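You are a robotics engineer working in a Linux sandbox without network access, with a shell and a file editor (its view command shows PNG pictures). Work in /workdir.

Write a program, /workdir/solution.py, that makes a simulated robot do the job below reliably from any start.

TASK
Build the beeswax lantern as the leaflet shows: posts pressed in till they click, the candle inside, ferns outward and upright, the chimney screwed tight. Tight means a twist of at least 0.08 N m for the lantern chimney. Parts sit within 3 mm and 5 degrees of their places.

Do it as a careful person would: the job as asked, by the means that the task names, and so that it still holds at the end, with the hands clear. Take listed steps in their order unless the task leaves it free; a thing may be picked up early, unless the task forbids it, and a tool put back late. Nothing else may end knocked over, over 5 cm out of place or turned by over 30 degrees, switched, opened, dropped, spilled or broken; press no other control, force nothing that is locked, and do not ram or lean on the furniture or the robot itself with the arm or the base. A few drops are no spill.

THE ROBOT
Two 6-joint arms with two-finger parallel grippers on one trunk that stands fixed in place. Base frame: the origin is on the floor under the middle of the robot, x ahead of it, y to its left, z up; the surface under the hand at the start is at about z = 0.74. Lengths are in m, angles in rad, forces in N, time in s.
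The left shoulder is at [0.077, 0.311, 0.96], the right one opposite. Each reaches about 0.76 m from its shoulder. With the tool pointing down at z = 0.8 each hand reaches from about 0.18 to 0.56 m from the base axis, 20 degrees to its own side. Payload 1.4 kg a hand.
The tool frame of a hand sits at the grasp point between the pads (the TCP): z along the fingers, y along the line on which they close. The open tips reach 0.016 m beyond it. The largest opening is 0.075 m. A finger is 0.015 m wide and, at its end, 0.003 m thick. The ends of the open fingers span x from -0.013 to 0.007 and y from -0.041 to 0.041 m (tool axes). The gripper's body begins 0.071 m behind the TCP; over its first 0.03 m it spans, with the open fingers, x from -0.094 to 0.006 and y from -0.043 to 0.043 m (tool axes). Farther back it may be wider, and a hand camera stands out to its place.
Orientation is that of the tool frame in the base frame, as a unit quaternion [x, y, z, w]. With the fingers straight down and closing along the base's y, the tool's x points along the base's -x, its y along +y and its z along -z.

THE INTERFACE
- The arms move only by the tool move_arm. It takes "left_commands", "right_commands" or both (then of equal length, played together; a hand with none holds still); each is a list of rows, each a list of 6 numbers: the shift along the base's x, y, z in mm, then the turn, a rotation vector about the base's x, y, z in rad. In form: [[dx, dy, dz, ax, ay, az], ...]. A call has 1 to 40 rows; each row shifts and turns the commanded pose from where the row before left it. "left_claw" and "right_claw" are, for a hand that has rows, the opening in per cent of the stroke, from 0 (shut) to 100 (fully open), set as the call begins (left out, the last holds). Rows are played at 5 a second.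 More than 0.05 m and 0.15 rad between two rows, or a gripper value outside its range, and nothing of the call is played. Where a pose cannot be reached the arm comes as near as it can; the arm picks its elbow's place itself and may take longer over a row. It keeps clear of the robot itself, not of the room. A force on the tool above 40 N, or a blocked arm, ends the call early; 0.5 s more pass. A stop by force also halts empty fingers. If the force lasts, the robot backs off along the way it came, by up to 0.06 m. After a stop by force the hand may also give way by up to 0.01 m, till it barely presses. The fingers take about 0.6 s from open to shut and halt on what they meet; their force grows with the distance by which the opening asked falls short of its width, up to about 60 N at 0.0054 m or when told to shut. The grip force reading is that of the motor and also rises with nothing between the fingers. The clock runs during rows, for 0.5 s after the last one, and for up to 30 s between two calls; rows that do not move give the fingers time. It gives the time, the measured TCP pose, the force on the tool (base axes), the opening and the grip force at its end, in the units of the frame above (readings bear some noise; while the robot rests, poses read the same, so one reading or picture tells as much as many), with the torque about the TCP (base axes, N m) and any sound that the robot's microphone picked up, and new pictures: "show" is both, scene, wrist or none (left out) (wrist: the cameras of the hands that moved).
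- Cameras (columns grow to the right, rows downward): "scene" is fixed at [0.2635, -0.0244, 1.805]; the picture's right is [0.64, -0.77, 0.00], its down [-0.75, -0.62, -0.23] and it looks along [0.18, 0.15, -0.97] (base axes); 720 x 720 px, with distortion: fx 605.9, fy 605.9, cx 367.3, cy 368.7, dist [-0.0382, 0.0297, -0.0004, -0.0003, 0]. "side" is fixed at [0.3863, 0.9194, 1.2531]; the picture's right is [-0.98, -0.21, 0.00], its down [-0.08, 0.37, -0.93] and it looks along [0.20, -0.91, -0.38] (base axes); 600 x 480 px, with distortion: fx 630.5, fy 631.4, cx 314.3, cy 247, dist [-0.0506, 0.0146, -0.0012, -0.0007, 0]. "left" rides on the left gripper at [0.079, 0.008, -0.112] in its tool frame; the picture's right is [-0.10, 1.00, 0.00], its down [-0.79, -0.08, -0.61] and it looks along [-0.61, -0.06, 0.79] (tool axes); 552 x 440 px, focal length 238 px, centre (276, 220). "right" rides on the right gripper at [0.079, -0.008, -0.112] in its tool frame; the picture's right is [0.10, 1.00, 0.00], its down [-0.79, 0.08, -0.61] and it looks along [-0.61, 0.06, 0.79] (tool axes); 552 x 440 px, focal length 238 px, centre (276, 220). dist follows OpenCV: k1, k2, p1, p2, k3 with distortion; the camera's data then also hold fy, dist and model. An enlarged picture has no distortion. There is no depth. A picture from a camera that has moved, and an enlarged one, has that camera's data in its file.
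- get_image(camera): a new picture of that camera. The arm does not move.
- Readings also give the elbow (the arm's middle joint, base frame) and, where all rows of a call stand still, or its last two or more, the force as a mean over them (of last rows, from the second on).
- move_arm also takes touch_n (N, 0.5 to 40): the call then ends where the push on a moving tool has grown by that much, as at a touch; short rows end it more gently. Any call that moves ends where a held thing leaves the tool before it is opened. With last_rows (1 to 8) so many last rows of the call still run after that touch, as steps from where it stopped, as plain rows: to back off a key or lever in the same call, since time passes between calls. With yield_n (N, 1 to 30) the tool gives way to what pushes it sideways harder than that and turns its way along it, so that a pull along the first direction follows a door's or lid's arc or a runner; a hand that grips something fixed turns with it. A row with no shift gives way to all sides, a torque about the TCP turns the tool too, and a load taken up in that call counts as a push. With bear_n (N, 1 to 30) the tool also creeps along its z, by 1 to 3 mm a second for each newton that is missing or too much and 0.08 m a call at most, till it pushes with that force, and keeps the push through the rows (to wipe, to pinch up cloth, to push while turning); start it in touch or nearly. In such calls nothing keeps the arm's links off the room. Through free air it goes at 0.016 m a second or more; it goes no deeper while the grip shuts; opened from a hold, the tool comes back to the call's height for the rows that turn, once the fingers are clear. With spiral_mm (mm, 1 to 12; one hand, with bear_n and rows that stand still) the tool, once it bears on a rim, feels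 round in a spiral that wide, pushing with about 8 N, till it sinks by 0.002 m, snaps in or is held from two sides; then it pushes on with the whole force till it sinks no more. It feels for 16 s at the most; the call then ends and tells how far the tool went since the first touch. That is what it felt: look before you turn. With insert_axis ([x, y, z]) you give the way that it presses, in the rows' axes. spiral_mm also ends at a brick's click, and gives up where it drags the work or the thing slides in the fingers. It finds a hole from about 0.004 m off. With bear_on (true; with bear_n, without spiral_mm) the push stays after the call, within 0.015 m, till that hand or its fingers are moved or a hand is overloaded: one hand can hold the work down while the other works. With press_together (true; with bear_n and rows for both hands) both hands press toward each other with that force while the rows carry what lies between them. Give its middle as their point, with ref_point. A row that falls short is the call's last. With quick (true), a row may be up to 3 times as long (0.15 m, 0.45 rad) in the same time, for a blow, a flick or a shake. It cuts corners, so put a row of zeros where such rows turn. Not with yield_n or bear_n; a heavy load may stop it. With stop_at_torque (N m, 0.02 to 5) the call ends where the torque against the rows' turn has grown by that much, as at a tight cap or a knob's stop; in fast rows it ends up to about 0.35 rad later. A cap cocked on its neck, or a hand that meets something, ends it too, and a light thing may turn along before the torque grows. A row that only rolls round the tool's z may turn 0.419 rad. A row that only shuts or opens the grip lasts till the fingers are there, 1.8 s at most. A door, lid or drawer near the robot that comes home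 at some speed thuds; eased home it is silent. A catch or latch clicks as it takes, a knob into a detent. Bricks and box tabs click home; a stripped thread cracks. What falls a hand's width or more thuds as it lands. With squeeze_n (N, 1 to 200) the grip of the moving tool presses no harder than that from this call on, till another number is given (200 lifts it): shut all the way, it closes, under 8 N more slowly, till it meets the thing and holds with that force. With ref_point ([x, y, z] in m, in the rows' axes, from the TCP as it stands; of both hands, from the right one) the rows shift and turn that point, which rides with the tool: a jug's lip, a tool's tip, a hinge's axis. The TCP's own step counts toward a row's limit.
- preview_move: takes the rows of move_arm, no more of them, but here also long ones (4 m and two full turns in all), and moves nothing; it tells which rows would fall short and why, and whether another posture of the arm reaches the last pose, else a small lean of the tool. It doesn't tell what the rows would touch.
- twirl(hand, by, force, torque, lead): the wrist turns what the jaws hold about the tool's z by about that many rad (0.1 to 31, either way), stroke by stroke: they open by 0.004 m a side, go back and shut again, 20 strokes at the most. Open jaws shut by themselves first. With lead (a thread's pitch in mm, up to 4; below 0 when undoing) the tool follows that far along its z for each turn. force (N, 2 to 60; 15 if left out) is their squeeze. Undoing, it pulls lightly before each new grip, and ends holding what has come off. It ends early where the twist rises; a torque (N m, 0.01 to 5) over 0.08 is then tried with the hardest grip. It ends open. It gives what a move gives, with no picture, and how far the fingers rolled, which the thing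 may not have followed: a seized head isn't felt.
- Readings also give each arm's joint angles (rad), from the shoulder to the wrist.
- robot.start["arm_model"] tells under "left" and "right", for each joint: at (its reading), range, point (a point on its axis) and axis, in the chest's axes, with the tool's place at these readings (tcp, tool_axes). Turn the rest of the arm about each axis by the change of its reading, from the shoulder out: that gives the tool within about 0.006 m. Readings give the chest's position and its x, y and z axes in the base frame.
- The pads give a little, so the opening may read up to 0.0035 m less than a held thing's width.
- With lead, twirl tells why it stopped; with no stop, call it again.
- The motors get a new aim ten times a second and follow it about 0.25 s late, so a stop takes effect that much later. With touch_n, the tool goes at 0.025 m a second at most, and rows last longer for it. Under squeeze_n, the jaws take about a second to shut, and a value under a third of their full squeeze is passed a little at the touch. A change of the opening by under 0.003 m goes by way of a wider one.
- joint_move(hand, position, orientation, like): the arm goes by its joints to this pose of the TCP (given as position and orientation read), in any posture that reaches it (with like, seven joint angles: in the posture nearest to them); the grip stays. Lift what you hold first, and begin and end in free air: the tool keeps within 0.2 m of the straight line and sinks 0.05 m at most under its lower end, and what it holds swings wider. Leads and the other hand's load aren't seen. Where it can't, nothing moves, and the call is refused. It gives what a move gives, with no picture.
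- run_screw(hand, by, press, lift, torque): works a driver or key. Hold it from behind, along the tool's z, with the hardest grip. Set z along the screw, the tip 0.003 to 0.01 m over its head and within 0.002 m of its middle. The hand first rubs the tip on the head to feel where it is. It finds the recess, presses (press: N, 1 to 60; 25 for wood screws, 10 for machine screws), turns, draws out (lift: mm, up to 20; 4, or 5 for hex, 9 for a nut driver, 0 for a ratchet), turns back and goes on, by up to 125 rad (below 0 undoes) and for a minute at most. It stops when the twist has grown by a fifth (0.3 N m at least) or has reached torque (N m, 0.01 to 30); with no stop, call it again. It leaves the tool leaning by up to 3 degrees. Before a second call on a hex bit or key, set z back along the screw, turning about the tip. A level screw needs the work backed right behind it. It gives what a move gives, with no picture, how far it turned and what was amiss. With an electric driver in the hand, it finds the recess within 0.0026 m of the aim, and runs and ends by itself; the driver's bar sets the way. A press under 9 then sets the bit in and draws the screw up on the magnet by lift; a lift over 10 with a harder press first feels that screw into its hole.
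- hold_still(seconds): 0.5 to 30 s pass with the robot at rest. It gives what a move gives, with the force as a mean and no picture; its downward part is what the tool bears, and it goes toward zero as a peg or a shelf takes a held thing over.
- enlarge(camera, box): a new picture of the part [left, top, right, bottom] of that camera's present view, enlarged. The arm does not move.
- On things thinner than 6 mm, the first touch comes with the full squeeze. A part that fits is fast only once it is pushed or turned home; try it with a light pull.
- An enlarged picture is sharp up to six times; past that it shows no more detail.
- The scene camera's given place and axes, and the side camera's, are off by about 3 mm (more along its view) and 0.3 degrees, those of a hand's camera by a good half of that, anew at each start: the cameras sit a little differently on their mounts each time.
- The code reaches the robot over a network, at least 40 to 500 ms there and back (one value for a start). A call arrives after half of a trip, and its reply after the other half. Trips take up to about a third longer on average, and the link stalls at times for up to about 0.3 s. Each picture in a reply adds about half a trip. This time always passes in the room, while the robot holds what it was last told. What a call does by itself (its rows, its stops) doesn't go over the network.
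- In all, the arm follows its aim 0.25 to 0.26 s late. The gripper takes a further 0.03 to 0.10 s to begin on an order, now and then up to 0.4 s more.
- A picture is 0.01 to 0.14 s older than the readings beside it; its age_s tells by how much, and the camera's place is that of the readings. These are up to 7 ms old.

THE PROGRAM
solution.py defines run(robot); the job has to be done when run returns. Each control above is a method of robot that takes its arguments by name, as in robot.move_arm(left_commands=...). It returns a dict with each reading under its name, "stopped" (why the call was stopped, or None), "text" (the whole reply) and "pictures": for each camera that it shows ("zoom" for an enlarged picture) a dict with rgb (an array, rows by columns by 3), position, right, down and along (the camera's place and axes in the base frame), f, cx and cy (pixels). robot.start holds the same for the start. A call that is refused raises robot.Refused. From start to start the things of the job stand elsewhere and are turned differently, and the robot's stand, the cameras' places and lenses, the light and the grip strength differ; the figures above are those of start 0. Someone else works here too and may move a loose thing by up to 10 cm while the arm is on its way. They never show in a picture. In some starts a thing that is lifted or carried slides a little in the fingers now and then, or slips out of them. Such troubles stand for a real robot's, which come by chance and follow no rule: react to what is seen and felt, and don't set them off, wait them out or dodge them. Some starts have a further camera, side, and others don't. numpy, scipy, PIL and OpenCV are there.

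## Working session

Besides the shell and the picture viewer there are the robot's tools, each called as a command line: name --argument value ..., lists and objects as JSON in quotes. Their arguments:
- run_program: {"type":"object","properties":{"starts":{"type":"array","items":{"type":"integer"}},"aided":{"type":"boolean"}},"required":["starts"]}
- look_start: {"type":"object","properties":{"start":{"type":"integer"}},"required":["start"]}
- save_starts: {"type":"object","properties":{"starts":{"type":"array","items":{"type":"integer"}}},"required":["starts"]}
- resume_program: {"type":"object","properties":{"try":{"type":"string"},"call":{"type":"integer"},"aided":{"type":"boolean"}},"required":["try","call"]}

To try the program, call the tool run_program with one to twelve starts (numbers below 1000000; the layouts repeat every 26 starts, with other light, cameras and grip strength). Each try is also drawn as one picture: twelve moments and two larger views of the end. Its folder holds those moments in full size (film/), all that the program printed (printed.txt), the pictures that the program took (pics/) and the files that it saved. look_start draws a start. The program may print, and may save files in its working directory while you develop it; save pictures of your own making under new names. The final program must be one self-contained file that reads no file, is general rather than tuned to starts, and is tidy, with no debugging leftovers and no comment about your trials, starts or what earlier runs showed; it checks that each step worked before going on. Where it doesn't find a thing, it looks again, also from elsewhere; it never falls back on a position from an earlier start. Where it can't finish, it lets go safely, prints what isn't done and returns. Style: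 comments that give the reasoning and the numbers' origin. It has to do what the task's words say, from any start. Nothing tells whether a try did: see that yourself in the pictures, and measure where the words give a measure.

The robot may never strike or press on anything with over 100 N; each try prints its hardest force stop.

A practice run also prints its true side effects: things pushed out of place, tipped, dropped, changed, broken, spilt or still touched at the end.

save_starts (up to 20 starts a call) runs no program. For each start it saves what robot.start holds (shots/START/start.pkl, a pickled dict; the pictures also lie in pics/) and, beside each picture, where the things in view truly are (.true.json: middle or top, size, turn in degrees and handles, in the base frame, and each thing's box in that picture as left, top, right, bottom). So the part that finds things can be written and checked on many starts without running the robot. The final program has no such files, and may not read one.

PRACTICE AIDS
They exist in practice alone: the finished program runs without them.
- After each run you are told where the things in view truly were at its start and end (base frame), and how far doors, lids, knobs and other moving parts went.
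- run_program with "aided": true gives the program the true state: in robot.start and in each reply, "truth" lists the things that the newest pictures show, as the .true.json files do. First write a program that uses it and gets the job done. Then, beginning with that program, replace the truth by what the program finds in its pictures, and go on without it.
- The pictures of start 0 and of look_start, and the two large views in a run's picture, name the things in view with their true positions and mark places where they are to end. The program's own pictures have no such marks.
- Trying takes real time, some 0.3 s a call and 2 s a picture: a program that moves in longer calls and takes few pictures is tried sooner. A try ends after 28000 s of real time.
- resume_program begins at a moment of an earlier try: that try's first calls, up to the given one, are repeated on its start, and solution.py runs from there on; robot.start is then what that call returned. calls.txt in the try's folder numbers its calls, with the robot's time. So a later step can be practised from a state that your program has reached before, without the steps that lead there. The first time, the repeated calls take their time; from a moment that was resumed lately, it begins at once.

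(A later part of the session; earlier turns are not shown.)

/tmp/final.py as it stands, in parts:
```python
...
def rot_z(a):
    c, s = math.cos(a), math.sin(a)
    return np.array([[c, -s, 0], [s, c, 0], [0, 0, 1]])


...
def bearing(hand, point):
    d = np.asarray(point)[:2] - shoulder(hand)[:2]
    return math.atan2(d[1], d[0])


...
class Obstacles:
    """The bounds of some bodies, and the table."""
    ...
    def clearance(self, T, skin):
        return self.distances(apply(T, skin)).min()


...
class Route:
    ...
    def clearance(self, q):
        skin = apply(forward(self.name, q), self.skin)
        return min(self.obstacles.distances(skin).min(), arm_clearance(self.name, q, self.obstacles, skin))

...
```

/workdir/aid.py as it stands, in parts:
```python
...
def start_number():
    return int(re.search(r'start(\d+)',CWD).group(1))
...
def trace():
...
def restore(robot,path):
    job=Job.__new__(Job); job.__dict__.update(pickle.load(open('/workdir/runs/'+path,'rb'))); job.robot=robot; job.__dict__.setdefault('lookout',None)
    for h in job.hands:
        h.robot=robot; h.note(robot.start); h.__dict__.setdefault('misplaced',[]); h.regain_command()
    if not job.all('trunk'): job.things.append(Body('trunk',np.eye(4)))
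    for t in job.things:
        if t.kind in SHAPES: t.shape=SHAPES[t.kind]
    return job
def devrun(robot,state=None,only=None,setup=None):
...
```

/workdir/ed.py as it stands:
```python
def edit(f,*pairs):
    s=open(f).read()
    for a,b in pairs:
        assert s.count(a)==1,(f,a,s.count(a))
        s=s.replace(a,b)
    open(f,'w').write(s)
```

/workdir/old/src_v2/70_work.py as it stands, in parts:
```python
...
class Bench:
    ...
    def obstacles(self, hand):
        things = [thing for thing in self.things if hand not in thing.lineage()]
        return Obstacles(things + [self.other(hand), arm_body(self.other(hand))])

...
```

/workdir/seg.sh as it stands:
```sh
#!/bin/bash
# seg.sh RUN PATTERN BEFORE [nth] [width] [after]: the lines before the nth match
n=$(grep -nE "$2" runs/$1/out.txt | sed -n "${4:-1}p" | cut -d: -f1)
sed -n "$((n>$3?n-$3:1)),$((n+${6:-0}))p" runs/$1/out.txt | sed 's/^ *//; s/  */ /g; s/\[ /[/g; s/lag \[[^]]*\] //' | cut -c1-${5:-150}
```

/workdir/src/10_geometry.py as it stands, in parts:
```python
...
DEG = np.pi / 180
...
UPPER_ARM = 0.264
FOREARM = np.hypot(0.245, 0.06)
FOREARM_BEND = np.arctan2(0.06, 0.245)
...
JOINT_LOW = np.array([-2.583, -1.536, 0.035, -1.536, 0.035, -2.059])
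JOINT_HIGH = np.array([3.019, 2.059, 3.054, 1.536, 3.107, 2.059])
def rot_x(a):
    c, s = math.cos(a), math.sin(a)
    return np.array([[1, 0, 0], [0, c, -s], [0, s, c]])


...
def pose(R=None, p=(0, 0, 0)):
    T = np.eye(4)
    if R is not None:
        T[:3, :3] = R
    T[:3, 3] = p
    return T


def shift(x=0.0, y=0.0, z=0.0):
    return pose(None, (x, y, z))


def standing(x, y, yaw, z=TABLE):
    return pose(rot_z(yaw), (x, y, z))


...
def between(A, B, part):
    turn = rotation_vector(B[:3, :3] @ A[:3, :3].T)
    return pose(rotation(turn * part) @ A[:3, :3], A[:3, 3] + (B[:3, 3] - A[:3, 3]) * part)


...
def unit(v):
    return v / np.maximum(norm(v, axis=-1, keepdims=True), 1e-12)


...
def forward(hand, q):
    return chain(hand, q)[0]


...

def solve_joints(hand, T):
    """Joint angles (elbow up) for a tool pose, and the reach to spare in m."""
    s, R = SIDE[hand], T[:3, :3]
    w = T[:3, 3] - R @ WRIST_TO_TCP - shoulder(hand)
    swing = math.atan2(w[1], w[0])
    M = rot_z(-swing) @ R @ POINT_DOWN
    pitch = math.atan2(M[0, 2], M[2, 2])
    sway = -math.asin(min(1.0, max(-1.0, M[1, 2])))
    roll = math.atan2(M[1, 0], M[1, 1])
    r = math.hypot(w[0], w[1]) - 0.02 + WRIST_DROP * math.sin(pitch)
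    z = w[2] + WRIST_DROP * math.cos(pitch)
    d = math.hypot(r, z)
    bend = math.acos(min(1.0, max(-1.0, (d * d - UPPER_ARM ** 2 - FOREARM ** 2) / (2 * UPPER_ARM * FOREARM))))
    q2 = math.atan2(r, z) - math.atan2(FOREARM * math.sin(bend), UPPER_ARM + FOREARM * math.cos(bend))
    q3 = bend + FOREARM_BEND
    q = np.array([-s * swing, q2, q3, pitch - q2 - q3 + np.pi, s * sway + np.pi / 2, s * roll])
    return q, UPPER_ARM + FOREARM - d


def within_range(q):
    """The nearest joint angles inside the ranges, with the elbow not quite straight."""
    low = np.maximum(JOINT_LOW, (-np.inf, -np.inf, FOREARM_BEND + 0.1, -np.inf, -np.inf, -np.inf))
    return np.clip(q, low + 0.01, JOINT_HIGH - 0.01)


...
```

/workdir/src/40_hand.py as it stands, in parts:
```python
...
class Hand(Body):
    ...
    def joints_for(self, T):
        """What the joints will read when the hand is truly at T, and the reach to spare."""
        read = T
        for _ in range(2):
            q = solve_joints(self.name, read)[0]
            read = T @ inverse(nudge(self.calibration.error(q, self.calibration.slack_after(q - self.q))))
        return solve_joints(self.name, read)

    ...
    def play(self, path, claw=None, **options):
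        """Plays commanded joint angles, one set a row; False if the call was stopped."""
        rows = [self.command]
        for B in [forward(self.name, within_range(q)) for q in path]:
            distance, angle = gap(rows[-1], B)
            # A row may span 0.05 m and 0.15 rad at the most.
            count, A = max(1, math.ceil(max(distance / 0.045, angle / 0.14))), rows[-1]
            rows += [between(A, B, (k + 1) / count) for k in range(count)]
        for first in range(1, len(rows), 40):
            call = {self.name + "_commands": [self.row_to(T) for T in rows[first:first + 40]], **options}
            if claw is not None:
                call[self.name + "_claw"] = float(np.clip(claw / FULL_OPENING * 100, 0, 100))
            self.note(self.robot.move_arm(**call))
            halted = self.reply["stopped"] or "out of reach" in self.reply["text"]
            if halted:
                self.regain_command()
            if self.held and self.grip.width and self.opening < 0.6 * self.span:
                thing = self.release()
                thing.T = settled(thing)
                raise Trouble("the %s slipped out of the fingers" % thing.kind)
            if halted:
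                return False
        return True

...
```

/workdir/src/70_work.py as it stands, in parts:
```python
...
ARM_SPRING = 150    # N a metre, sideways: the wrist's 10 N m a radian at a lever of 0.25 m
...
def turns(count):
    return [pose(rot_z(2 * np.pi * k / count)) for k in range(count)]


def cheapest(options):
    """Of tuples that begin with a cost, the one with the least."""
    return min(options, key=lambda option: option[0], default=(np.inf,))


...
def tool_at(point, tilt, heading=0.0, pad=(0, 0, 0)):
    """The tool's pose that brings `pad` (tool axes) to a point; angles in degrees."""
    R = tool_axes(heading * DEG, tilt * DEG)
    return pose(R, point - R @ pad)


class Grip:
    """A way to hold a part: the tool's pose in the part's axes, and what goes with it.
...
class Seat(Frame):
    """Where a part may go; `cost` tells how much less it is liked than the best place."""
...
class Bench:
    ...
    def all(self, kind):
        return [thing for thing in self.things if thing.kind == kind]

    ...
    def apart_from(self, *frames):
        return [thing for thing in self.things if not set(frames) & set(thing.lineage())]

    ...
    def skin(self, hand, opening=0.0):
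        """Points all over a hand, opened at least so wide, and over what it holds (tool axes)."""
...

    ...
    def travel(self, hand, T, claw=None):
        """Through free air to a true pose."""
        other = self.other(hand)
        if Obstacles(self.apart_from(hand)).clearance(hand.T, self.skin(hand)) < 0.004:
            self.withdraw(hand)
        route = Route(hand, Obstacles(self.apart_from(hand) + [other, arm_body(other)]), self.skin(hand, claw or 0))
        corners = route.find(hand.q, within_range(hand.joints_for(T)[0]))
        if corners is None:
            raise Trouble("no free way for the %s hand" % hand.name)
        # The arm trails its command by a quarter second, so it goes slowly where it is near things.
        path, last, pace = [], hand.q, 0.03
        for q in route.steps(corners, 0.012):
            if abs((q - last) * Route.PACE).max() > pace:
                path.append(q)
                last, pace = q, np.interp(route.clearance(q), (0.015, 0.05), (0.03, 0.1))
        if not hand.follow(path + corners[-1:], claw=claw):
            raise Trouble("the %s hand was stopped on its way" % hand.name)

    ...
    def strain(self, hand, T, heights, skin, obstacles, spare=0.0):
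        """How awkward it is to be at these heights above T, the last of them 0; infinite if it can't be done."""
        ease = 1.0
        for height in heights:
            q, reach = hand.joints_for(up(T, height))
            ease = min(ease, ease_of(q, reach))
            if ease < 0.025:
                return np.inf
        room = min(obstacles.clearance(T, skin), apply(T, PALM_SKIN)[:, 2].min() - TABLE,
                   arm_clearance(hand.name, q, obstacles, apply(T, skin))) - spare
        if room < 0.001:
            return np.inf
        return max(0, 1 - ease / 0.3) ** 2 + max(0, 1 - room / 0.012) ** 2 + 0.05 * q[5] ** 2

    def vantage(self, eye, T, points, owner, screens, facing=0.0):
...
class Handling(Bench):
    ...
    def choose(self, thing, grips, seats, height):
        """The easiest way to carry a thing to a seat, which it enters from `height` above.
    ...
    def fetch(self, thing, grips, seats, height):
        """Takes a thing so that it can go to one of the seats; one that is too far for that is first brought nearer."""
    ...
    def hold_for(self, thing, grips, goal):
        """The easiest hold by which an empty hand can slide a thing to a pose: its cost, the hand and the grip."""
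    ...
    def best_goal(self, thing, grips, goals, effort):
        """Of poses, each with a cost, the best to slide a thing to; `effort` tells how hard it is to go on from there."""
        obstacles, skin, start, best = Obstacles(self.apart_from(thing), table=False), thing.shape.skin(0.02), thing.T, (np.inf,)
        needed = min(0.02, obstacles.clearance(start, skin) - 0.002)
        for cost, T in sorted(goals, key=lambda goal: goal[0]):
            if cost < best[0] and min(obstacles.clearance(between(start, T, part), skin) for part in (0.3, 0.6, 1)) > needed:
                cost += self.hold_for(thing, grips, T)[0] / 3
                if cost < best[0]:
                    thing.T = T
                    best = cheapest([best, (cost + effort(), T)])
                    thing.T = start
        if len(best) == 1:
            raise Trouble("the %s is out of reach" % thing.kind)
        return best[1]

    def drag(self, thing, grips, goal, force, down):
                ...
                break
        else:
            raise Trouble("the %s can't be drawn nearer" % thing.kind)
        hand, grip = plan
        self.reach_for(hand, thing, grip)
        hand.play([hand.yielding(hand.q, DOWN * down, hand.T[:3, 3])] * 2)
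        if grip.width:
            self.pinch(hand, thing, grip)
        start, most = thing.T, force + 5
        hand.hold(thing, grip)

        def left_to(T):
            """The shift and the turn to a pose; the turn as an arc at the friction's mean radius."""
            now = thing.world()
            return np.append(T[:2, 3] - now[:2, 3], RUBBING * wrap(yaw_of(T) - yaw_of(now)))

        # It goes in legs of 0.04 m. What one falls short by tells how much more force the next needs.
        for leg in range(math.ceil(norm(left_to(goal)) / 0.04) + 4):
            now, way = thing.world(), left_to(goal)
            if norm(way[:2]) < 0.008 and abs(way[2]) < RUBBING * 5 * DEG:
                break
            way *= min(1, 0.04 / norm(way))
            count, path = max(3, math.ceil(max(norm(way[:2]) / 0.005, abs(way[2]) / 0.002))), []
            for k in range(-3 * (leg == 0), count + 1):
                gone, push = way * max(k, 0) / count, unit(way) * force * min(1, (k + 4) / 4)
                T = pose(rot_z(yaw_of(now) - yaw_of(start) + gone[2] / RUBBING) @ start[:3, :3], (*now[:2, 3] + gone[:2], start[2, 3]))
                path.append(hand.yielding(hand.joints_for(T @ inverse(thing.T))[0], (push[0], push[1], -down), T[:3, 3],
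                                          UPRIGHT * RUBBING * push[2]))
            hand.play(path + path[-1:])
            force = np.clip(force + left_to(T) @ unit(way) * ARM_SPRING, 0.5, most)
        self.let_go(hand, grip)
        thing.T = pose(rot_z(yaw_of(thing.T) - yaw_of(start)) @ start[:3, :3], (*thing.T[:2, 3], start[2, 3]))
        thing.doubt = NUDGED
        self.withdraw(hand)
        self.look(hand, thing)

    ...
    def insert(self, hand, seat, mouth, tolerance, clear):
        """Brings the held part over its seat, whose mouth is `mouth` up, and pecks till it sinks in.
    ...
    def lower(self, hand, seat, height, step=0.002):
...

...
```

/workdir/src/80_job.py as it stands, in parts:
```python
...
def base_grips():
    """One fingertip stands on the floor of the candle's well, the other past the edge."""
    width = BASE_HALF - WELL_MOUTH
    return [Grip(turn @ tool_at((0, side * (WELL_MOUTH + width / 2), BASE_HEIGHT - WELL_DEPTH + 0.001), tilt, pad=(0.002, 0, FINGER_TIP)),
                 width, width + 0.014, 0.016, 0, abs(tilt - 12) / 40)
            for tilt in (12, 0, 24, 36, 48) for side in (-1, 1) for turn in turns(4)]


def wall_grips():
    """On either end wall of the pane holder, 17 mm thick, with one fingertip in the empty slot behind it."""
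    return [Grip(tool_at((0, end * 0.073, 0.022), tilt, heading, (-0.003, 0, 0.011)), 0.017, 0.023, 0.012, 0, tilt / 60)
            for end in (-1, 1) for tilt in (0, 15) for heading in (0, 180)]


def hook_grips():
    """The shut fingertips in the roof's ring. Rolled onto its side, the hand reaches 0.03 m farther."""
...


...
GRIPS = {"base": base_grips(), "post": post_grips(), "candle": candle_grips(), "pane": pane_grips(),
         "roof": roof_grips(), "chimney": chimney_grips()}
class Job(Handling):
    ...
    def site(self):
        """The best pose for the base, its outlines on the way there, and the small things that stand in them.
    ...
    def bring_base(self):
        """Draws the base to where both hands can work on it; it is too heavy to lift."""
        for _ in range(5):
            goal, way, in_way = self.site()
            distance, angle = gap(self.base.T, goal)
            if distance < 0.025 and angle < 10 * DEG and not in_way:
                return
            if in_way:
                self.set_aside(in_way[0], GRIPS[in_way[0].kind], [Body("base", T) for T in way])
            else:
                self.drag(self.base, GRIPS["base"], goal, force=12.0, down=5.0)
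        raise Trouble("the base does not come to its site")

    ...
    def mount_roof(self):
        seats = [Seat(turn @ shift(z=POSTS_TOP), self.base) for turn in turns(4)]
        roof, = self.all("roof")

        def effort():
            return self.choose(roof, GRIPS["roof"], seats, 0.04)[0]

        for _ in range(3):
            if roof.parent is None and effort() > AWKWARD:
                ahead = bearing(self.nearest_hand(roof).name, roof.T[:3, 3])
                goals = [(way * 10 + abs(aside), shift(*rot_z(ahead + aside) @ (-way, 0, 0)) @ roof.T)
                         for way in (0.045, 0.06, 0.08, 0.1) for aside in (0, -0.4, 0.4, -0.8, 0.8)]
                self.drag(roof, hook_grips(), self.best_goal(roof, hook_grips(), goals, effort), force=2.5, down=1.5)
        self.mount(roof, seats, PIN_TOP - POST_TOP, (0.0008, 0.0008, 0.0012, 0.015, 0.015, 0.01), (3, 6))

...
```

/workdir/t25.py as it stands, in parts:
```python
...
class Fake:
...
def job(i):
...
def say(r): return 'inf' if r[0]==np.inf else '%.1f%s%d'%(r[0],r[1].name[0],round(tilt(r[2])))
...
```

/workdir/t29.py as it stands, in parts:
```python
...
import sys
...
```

```bash
cd /workdir && python3 - <<'E'
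from ed import edit
edit('src/10_geometry.py',
('''def solve_joints(hand, T):
    """Joint angles (elbow up) for a tool pose, and the reach to spare in m."""
''','''def solve_joints(hand, T, least_bend=0.0):
    """Joint angles (elbow up) for a tool pose, or for the nearest within reach, and the reach to spare in m."""
'''),
('''    bend = math.acos(min(1.0, max(-1.0, (d * d - UPPER_ARM ** 2 - FOREARM ** 2) / (2 * UPPER_ARM * FOREARM))))
''','''    bend = math.acos(min(math.cos(least_bend), max(-1.0, (d * d - UPPER_ARM ** 2 - FOREARM ** 2) / (2 * UPPER_ARM * FOREARM))))
'''),
('''def within_range(q):
    """The nearest joint angles inside the ranges, with the elbow not quite straight."""
    low = np.maximum(JOINT_LOW, (-np.inf, -np.inf, FOREARM_BEND + 0.1, -np.inf, -np.inf, -np.inf))
    return np.clip(q, low + 0.01, JOINT_HIGH - 0.01)
''','''def within_range(hand, q):
    """The nearest joint angles inside the ranges, with the elbow not quite straight."""
    if q[2] < FOREARM_BEND + 0.1:
        q = solve_joints(hand, forward(hand, q), least_bend=0.1)[0]
    return np.clip(q, JOINT_LOW + 0.01, JOINT_HIGH - 0.01)
'''))
edit('src/40_hand.py',('within_range(q)','within_range(self.name, q)'))
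edit('src/70_work.py',('within_range(hand.joints_for(T)[0])','within_range(hand.name, hand.joints_for(T)[0])'),
('''        return max(0, 1 - ease / 0.3) ** 2 + max(0, 1 - room / 0.012) ** 2 + 0.05 * q[5] ** 2
''','''        return np.interp(ease, (0.025, 0.1, 0.2, 0.3), (2.5, 0.45, 0.1, 0)) + max(0, 1 - room / 0.012) ** 2 + 0.05 * q[5] ** 2
'''),
('''        start, most = thing.T, force + 5
''','''        start, loaded, most = thing.T, False, force + 2.5
'''),
('''        # It goes in legs of 0.04 m. What one falls short by tells how much more force the next needs.
        for leg in range(math.ceil(norm(left_to(goal)) / 0.04) + 4):
''','''        # It goes in legs of 0.05 m. What one falls short by tells how much more force the next needs.
        for _ in range(math.ceil(norm(left_to(goal)) / 0.05) + 3):
'''),
('''            way *= min(1, 0.04 / norm(way))
''','''            way *= min(1, 0.05 / norm(way))
'''),
('''range(-3 * (leg == 0), count + 1)''','''range(0 if loaded else -3, count + 1)'''),
('''            hand.play(path + path[-1:])
            force = np.clip(force + left_to(T) @ unit(way) * ARM_SPRING, 0.5, most)
''','''            # An arm that trails its command by over 0.11 m counts as blocked, and is let slack.
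            loaded = hand.play(path + path[-1:])
            force = np.clip(force + left_to(T) @ unit(way) * ARM_SPRING, 0.5, most) if loaded else force * 0.95
'''))
edit('src/80_job.py',
('''    """One fingertip stands on the floor of the candle's well, the other past the edge."""
    width = BASE_HALF - WELL_MOUTH
    return [Grip(turn @ tool_at((0, side * (WELL_MOUTH + width / 2), BASE_HEIGHT - WELL_DEPTH + 0.001), tilt, pad=(0.002, 0, FINGER_TIP)),
                 width, width + 0.014, 0.016, 0, abs(tilt - 12) / 40)
            for tilt in (12, 0, 24, 36, 48) for side in (-1, 1) for turn in turns(4)]
''','''    """One fingertip stands on the floor of the candle's well, the other past the edge.

    Much tilt leaves only the tip's corner in the shallow well, which it works its way
    out of. The hand reaches as far by leaning, with the outer fingertip lower.
    """
    grips, opening = [], BASE_HALF - WELL_MOUTH + 0.014
    for tilt, lean, side, turn in itertools.product((10, 0, 17, 24, 36), (0, 8, 15), (-1, 1), turns(4)):
        tip = shift(0, side * (WELL_MOUTH - 0.006), BASE_HEIGHT - WELL_DEPTH + 0.001) @ pose(rot_x(-side * lean * DEG))
        tool = turn @ tip @ tool_at(np.zeros(3), tilt, pad=(0.002, -side * opening / 2, FINGER_TIP))
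        grips.append(Grip(tool, BASE_HALF - WELL_MOUTH + lean / 5000, opening, 0.016, 0, ((tilt - 5) / 14) ** 2 + lean / 60))
    return grips
'''),
('force=12.0, down=5.0','force=9.0, down=2.0'),
('''for way in (0.045, 0.06, 0.08, 0.1) for aside in (0, -0.4, 0.4, -0.8, 0.8)]''','''for way in (0.045, 0.06, 0.08, 0.1, 0.13) for aside in np.linspace(-1.2, 1.2, 13)]'''))
E
cat > t30.py <<'E'
from t25 import *
def desc(j,r):
    if r[0]==np.inf: return 'inf'
    R=r[2].tool[:3,:3]; return '%.1f%s t%.0f l%.0f'%(r[0],r[1].name[0],np.degrees(np.arcsin(abs(R[2,0]))),np.degrees(np.arcsin(abs(R[2,1]))))
for i in (1,4,5,14,20,21,25,9,7):
    j=job(i); goal,way,inway=j.site()
    for t in inway: t.T=standing(0,0,0)
    print(i,[desc(j,j.hold_for(j.base,GRIPS['base'],between(j.base.T,goal,p))) for p in (1,.6,.3)],flush=True)
j=restore(Fake(6),'032_start162/state_12.pkl')
j.things=[t for t in j.things if t.kind!='post']
def drag(t,grips,goal,*a,**k): print('DRAG',t.T[:2,3],goal[:2,3],say(j.hold_for(t,grips,goal))); t.T=goal
j.drag=drag; j.mount=lambda part,seats,*a: print(say(j.choose(part,GRIPS['roof'],seats,0.038)))
roof=j.all('roof')[0]; print(Obstacles(j.apart_from(roof),table=False).clearance(roof.T,roof.shape.skin(0.02)))
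t0=time.time(); j.mount_roof(); print(time.time()-t0)
E
python3 t30.py
```

```text
1 ['0.3l t0 l0', '0.3l t0 l0', '0.4l t0 l0']
4 ['0.6l t10 l15', '0.6l t10 l15', '0.6l t10 l15']
5 ['0.2l t0 l0', '0.2l t10 l0', '0.1l t10 l0']
14 ['0.2r t10 l0', '0.2r t10 l0', '0.2r t10 l0']
20 ['0.5l t10 l15', '0.5l t10 l15', '0.5l t10 l15']
21 ['0.4l t0 l8', '0.5l t0 l8', '0.6l t0 l8']
25 ['0.2r t10 l0', '0.3r t10 l0', '0.3r t10 l0']
9 ['0.2r t10 l0', '0.3r t10 l0', '0.3r t10 l0']
7 ['0.1l t10 l0', '0.1l t10 l0', '0.1l t10 l0']
0.008482244336614077Traceback (most recent call last):
  File "/workdir/t30.py", line 14, in <module>
    t0=time.time(); j.mount_roof(); print(time.time()-t0)
                    ~~~~~~~~~~~~^^
  File "/workdir/src/80_job.py", line 249, in mount_roof
    self.drag(roof, hook_grips(), self.best_goal(roof, hook_grips(), goals, effort), force=2.5, down=1.5)
                                  ~~~~~~~~~~~~~~^^^^^^^^^^^^^^^^^^^^^^^^^^^^^^^^^^^
  File "/workdir/src/70_work.py", line 400, in best_goal
    raise Trouble("the %s is out of reach" % thing.kind)
lib.Trouble: the roof is out of reach
```

```bash
cd /workdir && cat > t31.py <<'E'
from t25 import *
j=restore(Fake(6),'032_start162/state_12.pkl')
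j.things=[t for t in j.things if t.kind!='post']
roof=j.all('roof')[0]; ob=Obstacles(j.apart_from(roof),table=False); sk=roof.shape.skin(0.02); start=roof.T
print(roof.T.round(3), j.all('roof rest')[0].T.round(3), j.all('leaflet')[0].T.round(3))
seats = [Seat(turn @ shift(z=POSTS_TOP), j.base) for turn in turns(4)]
ahead=bearing('left',roof.T[:3,3])
for way in (0.045,0.08,0.13):
  for aside in (-1.2,-.8,0,.4,.8,1,1.2):
    T=shift(*rot_z(ahead + aside) @ (-way, 0, 0)) @ start
    c=min(ob.clearance(between(start,T,p),sk) for p in (.3,.6,1)); h=j.hold_for(roof,hook_grips(),T); roof.T=T; e=j.choose(roof,GRIPS['roof'],seats,.04); roof.T=start
    print(way,aside,T[:2,3].round(3),round(c,3),say(h),say(e))
E
python3 t31.py
```

```text
[[ 0.417  0.909  0.012  0.747]
 [-0.909  0.417 -0.009  0.221]
 [-0.013 -0.007  1.     0.748]
 [ 0.     0.     0.     1.   ]] [[ 0.001  1.     0.     0.601]
 [-1.     0.001 -0.     0.258]
 [-0.    -0.     1.     0.74 ]
 [ 0.     0.     0.     1.   ]] [[ 0.996  0.087  0.     0.708]
 [-0.087  0.996  0.    -0.108]
 [ 0.     0.     1.     0.74 ]
 [ 0.     0.     0.     1.   ]]
0.045 -1.2 [0.736 0.265] -0.002 2.9l48 2.2l45
0.045 -0.8 [0.72  0.257] -0.003 2.9l48 0.6l45
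0.045 0 [0.703 0.226] -0.003 2.8l48 0.5l45
0.045 0.4 [0.704 0.209] -0.003 2.8l48 0.5l45
0.045 0.8 [0.712 0.193] -0.002 2.8l48 0.7l45
0.045 1 [0.719 0.186] -0.002 2.8l48 1.2l45
0.045 1.2 [0.726 0.182] -0.006 2.8l48 inf
0.08 -1.2 [0.727 0.299] 0.001 2.8l48 0.7l45
0.08 -0.8 [0.698 0.285] -0.003 2.8l48 0.5l45
0.08 0 [0.668 0.23 ] -0.003 2.9l48 0.8l45
0.08 0.4 [0.67  0.199] -0.003 2.8l48 0.6l45
0.08 0.8 [0.685 0.171] -0.002 2.8l48 0.9l45
0.08 1 [0.697 0.159] -0.01 2.8l48 0.7l45
0.08 1.2 [0.71  0.151] -0.018 2.8l48 1.6l45
0.13 -1.2 [0.714 0.347] -0.001 2.8l48 0.5l45
0.13 -0.8 [0.668 0.324] -0.004 2.8l48 0.4l35
0.13 0 [0.618 0.236] -0.004 inf inf
0.13 0.4 [0.623 0.185] -0.003 2.8l48 0.3l25
0.13 0.8 [0.647 0.139] -0.009 2.8l48 0.5l35
0.13 1 [0.665 0.121] -0.022 2.8l48 0.5l45
0.13 1.2 [0.687 0.106] -0.025 2.8l48 0.9l45
```

View /workdir/shots/6/pics/000_scene.png

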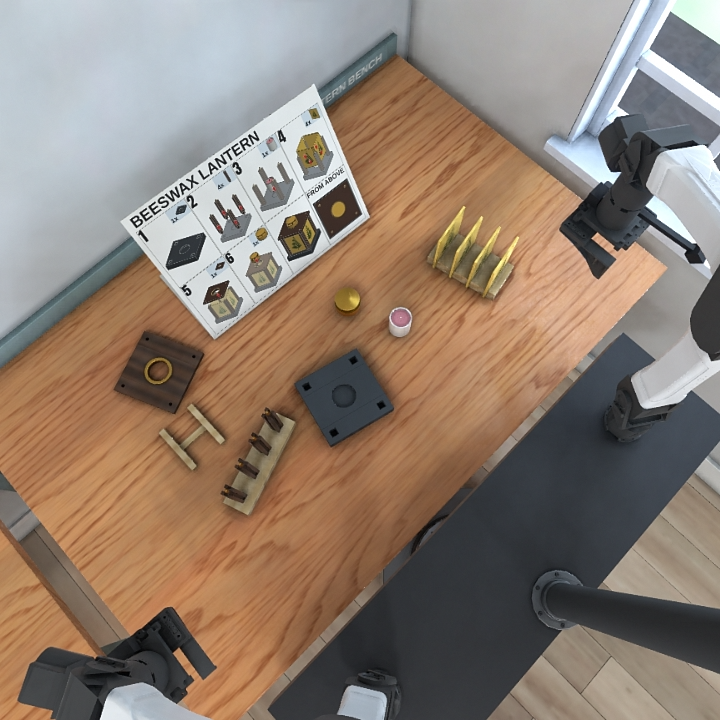

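```bash
cd /workdir && python3 - <<'E'
from ed import edit
edit('src/70_work.py',
('''        needed = min(0.02, obstacles.clearance(start, skin) - 0.002)
        for cost, T in sorted(goals, key=lambda goal: goal[0]):
            if cost < best[0] and min(obstacles.clearance(between(start, T, part), skin) for part in (0.3, 0.6, 1)) > needed:
                cost += self.hold_for(thing, grips, T)[0] / 3
                if cost < best[0]:
                    thing.T = T
                    best = cheapest([best, (cost + effort(), T)])
                    thing.T = start
''','''        obstacles.halves[:, 2] += 0.05      # only the outlines count
        options = []
        for cost, T in goals:
            room = min(obstacles.clearance(between(start, T, part), skin) for part in (0.2, 0.4, 0.6, 0.8, 1))
            if room > -0.01:
                options.append((cost + (max(0, 0.022 - room) / 0.006) ** 2, T))
        for cost, T in sorted(options, key=lambda option: option[0]):
            if cost < best[0]:
                cost += self.hold_for(thing, grips, T)[0] / 3
            if cost < best[0]:
                thing.T = T
                best = cheapest([best, (cost + effort(), T)])
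                thing.T = start
'''))
edit('src/80_job.py',('np.linspace(-1.2, 1.2, 13)','np.linspace(-1.3, 1.3, 27)'))
E
python3 t30.py | tail -4
cat > solution.py <<'E'
import sys; sys.path.insert(0,'/workdir')
from aid import *
def mount(j,part,seats,mouth,tol,forces,clear=0.028):
    hand,seat=j.fetch(part,GRIPS[part.kind],seats,mouth+clear)
Job.mount=mount
trace()
def run(robot): devrun(robot,only=(0,1,12) if start_number()%26 in(6,25) else (0,1))
E
```

```text
0.008482244336614077
DRAG [0.7472 0.2213] [0.7269 0.3497] 2.8l48
0.8l45
5.28916335105896
```

run_program --starts '[160,176,162,21]'

```text
start 160: the program ran to its end; ended at 169 s after 60 calls; force stops 0; side effects: none; picture: runs/033_start160/film.png
truly, at the start (base frame, m): lantern base middle [0.593, -0.006, 0.753], turned 84.0 degrees; votive candle middle [0.283, -0.236, 0.765], turned -72.0 degrees; beeswax pane middle [0.5, -0.3, 0.8], turned -63.0 degrees; beeswax pane middle [0.535, -0.282, 0.8], turned -63.0 degrees; beeswax pane middle [0.571, -0.263, 0.8], turned -63.0 degrees; beeswax pane middle [0.606, -0.245, 0.8], turned -63.0 degrees; lantern roof middle [0.611, 0.278, 0.755], turned -96.0 degrees; lantern post middle [0.418, 0.416, 0.814], turned -95.0 degrees; lantern post middle [0.414, 0.368, 0.814], turned -95.0 degrees; lantern post middle [0.409, 0.32, 0.814], turned -95.0 degrees; lantern post middle [0.405, 0.273, 0.814], turned -95.0 degrees; lantern chimney middle [0.468, 0.144, 0.762], turned 146.0 degrees; pane holder middle [0.553, -0.272, 0.753], turned -63.0 degrees; post holder middle [0.411, 0.344, 0.75], turned -95.0 degrees; roof rest middle [0.553, 0.355, 0.746], turned -90.0 degrees
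truly, at the end (base frame, m): lantern base middle [0.311, -0.038, 0.753], turned 88.0 degrees; votive candle middle [0.283, -0.236, 0.765], turned -72.0 degrees; beeswax pane middle [0.5, -0.3, 0.8], turned -63.0 degrees; beeswax pane middle [0.535, -0.282, 0.8], turned -63.0 degrees; beeswax pane middle [0.571, -0.263, 0.8], turned -63.0 degrees; beeswax pane middle [0.606, -0.245, 0.8], turned -63.0 degrees; lantern roof middle [0.611, 0.278, 0.755], turned -96.0 degrees; lantern post middle [0.418, 0.416, 0.814], turned -95.0 degrees; lantern post middle [0.414, 0.368, 0.814], turned -95.0 degrees; lantern post middle [0.409, 0.32, 0.814], turned -95.0 degrees; lantern post middle [0.405, 0.273, 0.814], turned -95.0 degrees; lantern chimney middle [0.468, 0.144, 0.762], turned 146.0 degrees; post holder middle [0.411, 0.344, 0.75], turned -95.0 degrees; roof rest middle [0.553, 0.355, 0.746], turned -90.0 degrees; pane holder middle [0.553, -0.272, 0.753], turned -63.0 degrees
ALL DONE 59

start 176: the program ran to its end; ended at 271 s after 63 calls; force stops 0; side effects: none; picture: runs/033_start176/film.png
truly, at the start (base frame, m): lantern base middle [0.605, 0.09, 0.753], turned -75.0 degrees; votive candle middle [0.478, -0.046, 0.765], turned 82.0 degrees; beeswax pane middle [0.436, -0.229, 0.8], turned -71.0 degrees; beeswax pane middle [0.474, -0.217, 0.8], turned -71.0 degrees; beeswax pane middle [0.512, -0.204, 0.8], turned -71.0 degrees; beeswax pane middle [0.549, -0.191, 0.8], turned -71.0 degrees; lantern roof middle [0.674, 0.324, 0.754], turned 0.0 degrees; lantern post middle [0.475, 0.381, 0.814], turned -81.0 degrees; lantern post middle [0.483, 0.334, 0.814], turned -81.0 degrees; lantern post middle [0.49, 0.287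, 0.814], turned -81.0 degrees; lantern post middle [0.498, 0.239, 0.814], turned -81.0 degrees; lantern chimney middle [0.754, 0.063, 0.762], turned 41.0 degrees; pane holder middle [0.493, -0.21, 0.753], turned -71.0 degrees; post holder middle [0.486, 0.31, 0.75], turned -81.0 degrees
truly, at the end (base frame, m): lantern base middle [0.379, -0.058, 0.753], turned -98.0 degrees; votive candle middle [0.509, -0.34, 0.765], turned 47.0 degrees; beeswax pane middle [0.436, -0.229, 0.8], turned -71.0 degrees; beeswax pane middle [0.474, -0.217, 0.8], turned -71.0 degrees; beeswax pane middle [0.512, -0.204, 0.8], turned -71.0 degrees; beeswax pane middle [0.549, -0.191, 0.8], turned -71.0 degrees; lantern roof middle [0.674, 0.324, 0.754], turned 0.0 degrees; lantern post middle [0.475, 0.381, 0.814], turned -81.0 degrees; lantern post middle [0.483, 0.334, 0.814], turned -81.0 degrees; lantern post middle [0.49, 0.287, 0.814], turned -81.0 degrees; lantern post middle [0.498, 0.239, 0.814], turned -81.0 degrees; lantern chimney middle [0.754, 0.063, 0.762], turned 41.0 degrees; post holder middle [0.486, 0.31, 0.75], turned -81.0 degrees; pane holder middle [0.493, -0.21, 0.753], turned -71.0 degrees
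ALL DONE 61

start 162: the program ran to its end; ended at 206 s after 82 calls; force stops 0; side effects: none; picture: runs/033_start162/film.png
truly, at the start (base frame, m): lantern base middle [0.455, -0.004, 0.753], turned 76.0 degrees; votive candle middle [0.484, -0.188, 0.765], turned 7.0 degrees; beeswax pane middle [0.417, -0.401, 0.8], turned -79.0 degrees; beeswax pane middle [0.456, -0.393, 0.8], turned -79.0 degrees; beeswax pane middle [0.496, -0.386, 0.8], turned -79.0 degrees; beeswax pane middle [0.535, -0.378, 0.8], turned -79.0 degrees; lantern roof middle [0.75, 0.218, 0.746], turned -156.0 degrees; lantern post middle [0.449, 0.261, 0.814], turned -69.0 degrees; lantern post middle [0.466, 0.216, 0.814], turned -69.0 degrees; lantern post middle [0.483, 0.171, 0.814], turned -69.0 degrees; lantern post middle [0.5, 0.126, 0.814], turned -69.0 degrees; lantern chimney middle [0.591, -0.146, 0.762], turned -62.0 degrees; pane holder middle [0.476, -0.389, 0.753], turned -79.0 degrees; post holder middle [0.475, 0.194, 0.75], turned -69.0 degrees
truly, at the end (base frame, m): lantern base middle [0.312, -0.044, 0.753], turned 89.0 degrees; votive candle middle [0.484, -0.188, 0.765], turned 7.0 degrees; beeswax pane middle [0.417, -0.401, 0.8], turned -79.0 degrees; beeswax pane middle [0.456, -0.393, 0.8], turned -79.0 degrees; beeswax pane middle [0.496, -0.386, 0.8], turned -79.0 degrees; beeswax pane middle [0.535, -0.378, 0.8], turned -79.0 degrees; lantern roof middle [0.495, 0.435, 0.746], turned -165.0 degrees; lantern post middle [0.449, 0.261, 0.814], turned -69.0 degrees; lantern post middle [0.466, 0.216, 0.814], turned -69.0 degrees; lantern post middle [0.483, 0.171, 0.814], turned -69.0 degrees; lantern post middle [0.5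, 0.126, 0.814], turned -69.0 degrees; lantern chimney middle [0.591, -0.146, 0.762], turned -62.0 degrees; pane holder middle [0.476, -0.389, 0.753], turned -79.0 degrees; post holder middle [0.475, 0.194, 0.75], turned -69.0 degrees
ALL DONE 74

start 21: the program ran to its end; ended at 202 s after 73 calls; force stops 0; side effects: none; picture: runs/033_start21/film.png
truly, at the start (base frame, m): lantern base middle [0.576, 0.09, 0.753], turned 178.0 degrees; votive candle middle [0.467, -0.078, 0.765], turned 45.0 degrees; beeswax pane middle [0.43, -0.268, 0.8], turned -90.0 degrees; beeswax pane middle [0.47, -0.268, 0.8], turned -90.0 degrees; beeswax pane middle [0.51, -0.268, 0.8], turned -90.0 degrees; beeswax pane middle [0.55, -0.268, 0.8], turned -90.0 degrees; lantern roof middle [0.587, 0.416, 0.758], turned 45.0 degrees; lantern post middle [0.342, 0.258, 0.814], turned -53.0 degrees; lantern post middle [0.371, 0.22, 0.814], turned -53.0 degrees; lantern post middle [0.4, 0.181, 0.814], turned -53.0 degrees; lantern post middle [0.428, 0.143, 0.814], turned -53.0 degrees; lantern chimney middle [0.415, 0.392, 0.762], turned 146.0 degrees; post holder middle [0.385, 0.201, 0.75], turned -53.0 degrees; pane holder middle [0.49, -0.268, 0.753], turned -90.0 degrees; roof rest middle [0.549, 0.393, 0.746], turned -125.0 degrees
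truly, at the end (base frame, m): lantern base middle [0.324, -0.053, 0.753], turned 176.0 degrees; votive candle middle [0.302, 0.08, 0.765], turned 72.0 degrees; beeswax pane middle [0.43, -0.268, 0.8], turned -90.0 degrees; beeswax pane middle [0.47, -0.268, 0.8], turned -90.0 degrees; beeswax pane middle [0.51, -0.268, 0.8], turned -90.0 degrees; beeswax pane middle [0.55, -0.268, 0.8], turned -90.0 degrees; lantern roof middle [0.587, 0.416, 0.758], turned 45.0 degrees; lantern post middle [0.342, 0.258, 0.814], turned -53.0 degrees; lantern post middle [0.371, 0.22, 0.814], turned -53.0 degrees; lantern post middle [0.4, 0.181, 0.814], turned -53.0 degrees; lantern post middle [0.428, 0.143, 0.814], turned -53.0 degrees; lantern chimney middle [0.415, 0.392, 0.762], turned 146.0 degrees; post holder middle [0.385, 0.201, 0.75], turned -53.0 degrees; pane holder middle [0.49, -0.268, 0.753], turned -90.0 degrees; roof rest middle [0.549, 0.393, 0.746], turned -125.0 degrees
ALL DONE 71
```

```bash
cd /workdir; grep -c TROUBLE runs/033_*/out.txt; python3 t29.py 033_start160 033_start176 033_start162 033_start21; ./seg.sh 033_start162 "> drag\(roof" 0 1 130 45 | grep -v "^> \(look\|travel\)"
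```

```text
runs/033_start160/out.txt:2
runs/033_start162/out.txt:0
runs/033_start176/out.txt:0
runs/033_start21/out.txt:0
033_start160
27 r 15 lag 79 0.27 [0.4801, -0.005, 0.772] [10.1, 2.8, 5.1] 0.0499 []
28 r 12 lag 77 0.26 [0.4326, -0.0108, 0.7732] [11.2, 2.5, 3.9] 0.0499 []
29 r 12 lag 78 0.27 [0.3851, -0.0159, 0.773] [10.0, 1.6, 5.0] 0.0499 []
30 r 12 lag 38 0.13 [0.3037, -0.0383, 0.7595] [-0.6, -1.0, 0.5] 0.0 ['stopped in row 12 (right hand): the held thing left the tool']
44 r 15 lag 75 0.28 [0.3224, -0.021, 0.7793] [10.3, 4.3, 1.4] 0.048 []
45 r 12 lag 71 0.27 [0.2711, -0.0281, 0.7795] [10.5, 0.9, 4.0] 0.0478 []
46 r 7 lag 79 0.25 [0.2592, -0.0292, 0.7794] [11.2, 1.9, 2.6] 0.0478 ['right hand out of reach, approached as far as the arm can: r']
48 r 8 lag 76 0.25 [0.2567, -0.0302, 0.7796] [11.2, 2.2, 2.9] 0.0478 ['right hand out of reach, approached as far as the arm can: r']
50 r 8 lag 72 0.24 [0.2547, -0.0306, 0.7796] [8.2, 1.4, 4.6] 0.0484 ['right hand out of reach, approached as far as the arm can: r']
52 r 8 lag 69 0.23 [0.2545, -0.0306, 0.78] [11.6, 3.5, 2.3] 0.0481 ['right hand out of reach, approached as far as the arm can: r']
033_start176
50 l 15 lag 66 0.20 [0.5055, 0.0398, 0.7736] [8.5, 3.2, 5.8] 0.05 []
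51 l 12 lag 63 0.18 [0.4647, 0.0137, 0.7746] [10.7, 3.8, 4.2] 0.05 []
52 l 12 lag 58 0.17 [0.4206, -0.013, 0.775] [10.1, 2.5, 4.5] 0.05 []
53 l 12 lag 56 0.18 [0.3792, -0.0368, 0.7758] [10.5, 2.0, 5.3] 0.05 []
54 l 12 lag 58 0.18 [0.3387, -0.0581, 0.776] [9.6, 3.0, 5.5] 0.05 []
55 l 7 lag 61 0.20 [0.3188, -0.0644, 0.776] [10.1, 0.1, 5.6] 0.05 []
033_start162
27 r 15 lag 86 0.32 [0.3604, -0.009, 0.7769] [12.7, 5.2, 3.0] 0.0481 []
28 r 12 lag 82 0.31 [0.3089, -0.0285, 0.7769] [10.7, 3.7, 2.8] 0.0481 []
29 r 12 lag 81 0.29 [0.2629, -0.0452, 0.7766] [8.9, 4.1, 2.2] 0.0481 ['right hand out of reach, approached as far as the arm can: r']
31 r 8 lag 84 0.29 [0.2613, -0.0467, 0.7765] [9.9, 5.3, 3.4] 0.0481 []
52 l 15 lag 32 0.08 [0.7425, 0.2642, 0.7566] [3.4, -1.6, 2.5] 0.0001 []
53 l 12 lag 35 0.09 [0.7377, 0.3136, 0.7584] [4.3, -1.9, 1.5] 0.0001 []
54 l 9 lag 35 0.10 [0.728, 0.3443, 0.7584] [-0.8, -2.2, 3.2] 0.0001 []
033_start21
41 l 15 lag 70 0.21 [0.4914, 0.0552, 0.7731] [9.0, 5.6, 3.5] 0.049 []
42 l 12 lag 65 0.20 [0.4532, 0.0213, 0.7742] [9.9, 4.3, 4.4] 0.0492 []
43 l 12 lag 61 0.19 [0.4145, -0.0122, 0.7754] [7.6, 5.8, 3.7] 0.0492 []
44 l 12 lag 59 0.18 [0.3755, -0.0442, 0.7763] [7.3, 7.7, 3.2] 0.049 []
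45 l 12 lag 57 0.17 [0.335, -0.0757, 0.7779] [7.8, 6.7, 2.8] 0.049 []
46 l 12 lag 55 0.16 [0.2927, -0.1091, 0.779] [5.7, 9.0, 3.5] 0.0489 []
64 r 15 lag 54 0.22 [0.2813, -0.0616, 0.7773] [1.9, -10.0, 2.3] 0.0486 []
65 r 5 lag 58 0.23 [0.2758, -0.0484, 0.7774] [0.3, -10.9, 2.3] 0.0485 []
> drag(roof,.,[727 350 748]) #38
> reach_for(left,roof,grip(tilt 0)) #38
#39 r [253.3 -457.2 1020.5] F [1.7 0.2 -0.4] w 0.0552 0.0 
#40 l claw 0.000 [717.3 213.3 810.2] F [0.6 0. 0.6] w 0.0001 39.3 
fit 11 locate roof 0.96/348 | hand [-0.1, -2.3, -4.2, 5.4, 4.4, 4.8] roof [1.1, 2.0, -5.3, 6.7, -15.8, 26.8]
#43 l [744.7 214.4 774.4] F [-6.2 -0.4 0.4] w 0.0001 39.0 
fit 12 locate roof 0.93/296 | hand [-1.2, 0.2, -0.1, -0.3, -1.2, 0.3] roof [1.2, -0.5, 0.1, -0.1, -1.2, -2.1]
steer True 1 [-0.5 -0.7 -0.9 -5.4 3.6 -5.5]
#47 l [745.6 213.4 763.9] F [-3.9 0.9 2.2] w 0.0001 39.0 
steer True 3 [-0.1 -0.3 -0.5 4.6 -4.2 -0.2]
#51 l [741.2 213.7 755.6] F [0.7 0.2 0.3] w 0.0001 39.1 
#52 l [737.3 265.5 758.3] F [3.4 -1.6 2.5] w 0.0001 38.7 
#53 l [732.9 314.2 761.2] F [4.3 -1.9 1.5] w 0.0001 39.4 
#54 l [723. 345.5 761. ] F [-0.8 -2.2 3.2] w 0.0001 39.5 
> let_go(left,grip(tilt 0)) #54
#55 l [724.5 345. 763.2] F [-5.5 -1.2 1.1] w 0.0001 39.2 
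#56 l claw 0.000 [724.2 344.9 762.9] F [-2.7 -0.3 0.1] w 0.0001 39.2 
#57 l [723.8 344.9 777.4] F [3.6 1.1 -1.9] w 0.0001 39.3 
> withdraw(left) #57
#58 l [722.8 344.4 794.4] F [2.4 0. -2.3] w 0.0001 40.0 
fit 13 locate roof 0.26/332 | hand [-0.7, -1.5, -1.6, 4.6, -0.0, 4.6] roof [9.5, -1.5, -0.0, -1.2, 0.0, -21.5]
fit 14 locate roof 0.95/327 | hand [-0.6, 1.2, 0.6, 0.7, 0.5, -3.5] roof [14.4, -6.7, 0.1, -1.2, 1.8, -65.2]
> mount(roof,.,0.01,(0.0008,0.0008,0.0012,0.015,0.015,0.01),(3,6)) #60
> fetch(roof,.,.,0.038) #60
> take(left,roof,grip(tilt 45)) #60
> reach_for(left,roof,grip(tilt 45)) #60
#61 l claw 0.059 [689.5 363.5 808.1] F [-2.2 0.3 1.4] w 0.0592 0.0 
fit 15 locate roof 0.96/404 | hand [-1.1, -0.4, 0.0, 5.3, 6.4, 2.1] roof [-0.9, 0.2, -0.1, 1.0, -3.8, -3.4]
#64 l [708.8 372. 778.9] F [-5.4 -0.9 0.6] w 0.0592 0.0 
fit 16 locate roof 0.94/372 | hand [0.3, -0.2, -0.1, -0.1, 0.2, 0.4] roof [0.3, 0.3, 0.1, -0.3, -0.2, 0.3]
steer True 1 [-0.9 0.2 -0.3 -4.7 -6. 0.7]
#68 l [708.7 372.6 761.2] F [-4.3 -0.6 1.3] w 0.0592 0.0 
steer False 4 [-2. -0.3 0.2 3.3 -10.3 -3.9]
> pinch(left,roof,grip(tilt 45)) #72
#73 l claw 0.000 [708.8 372.3 762.4] F [-2.1 -0.1 1. ] w 0.0459 51.2 
#74 l [701.6 371.7 770.6] F [0.5 0.1 -2.4] w 0.0456 50.6 
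= (left,.)
ALL DONE
```

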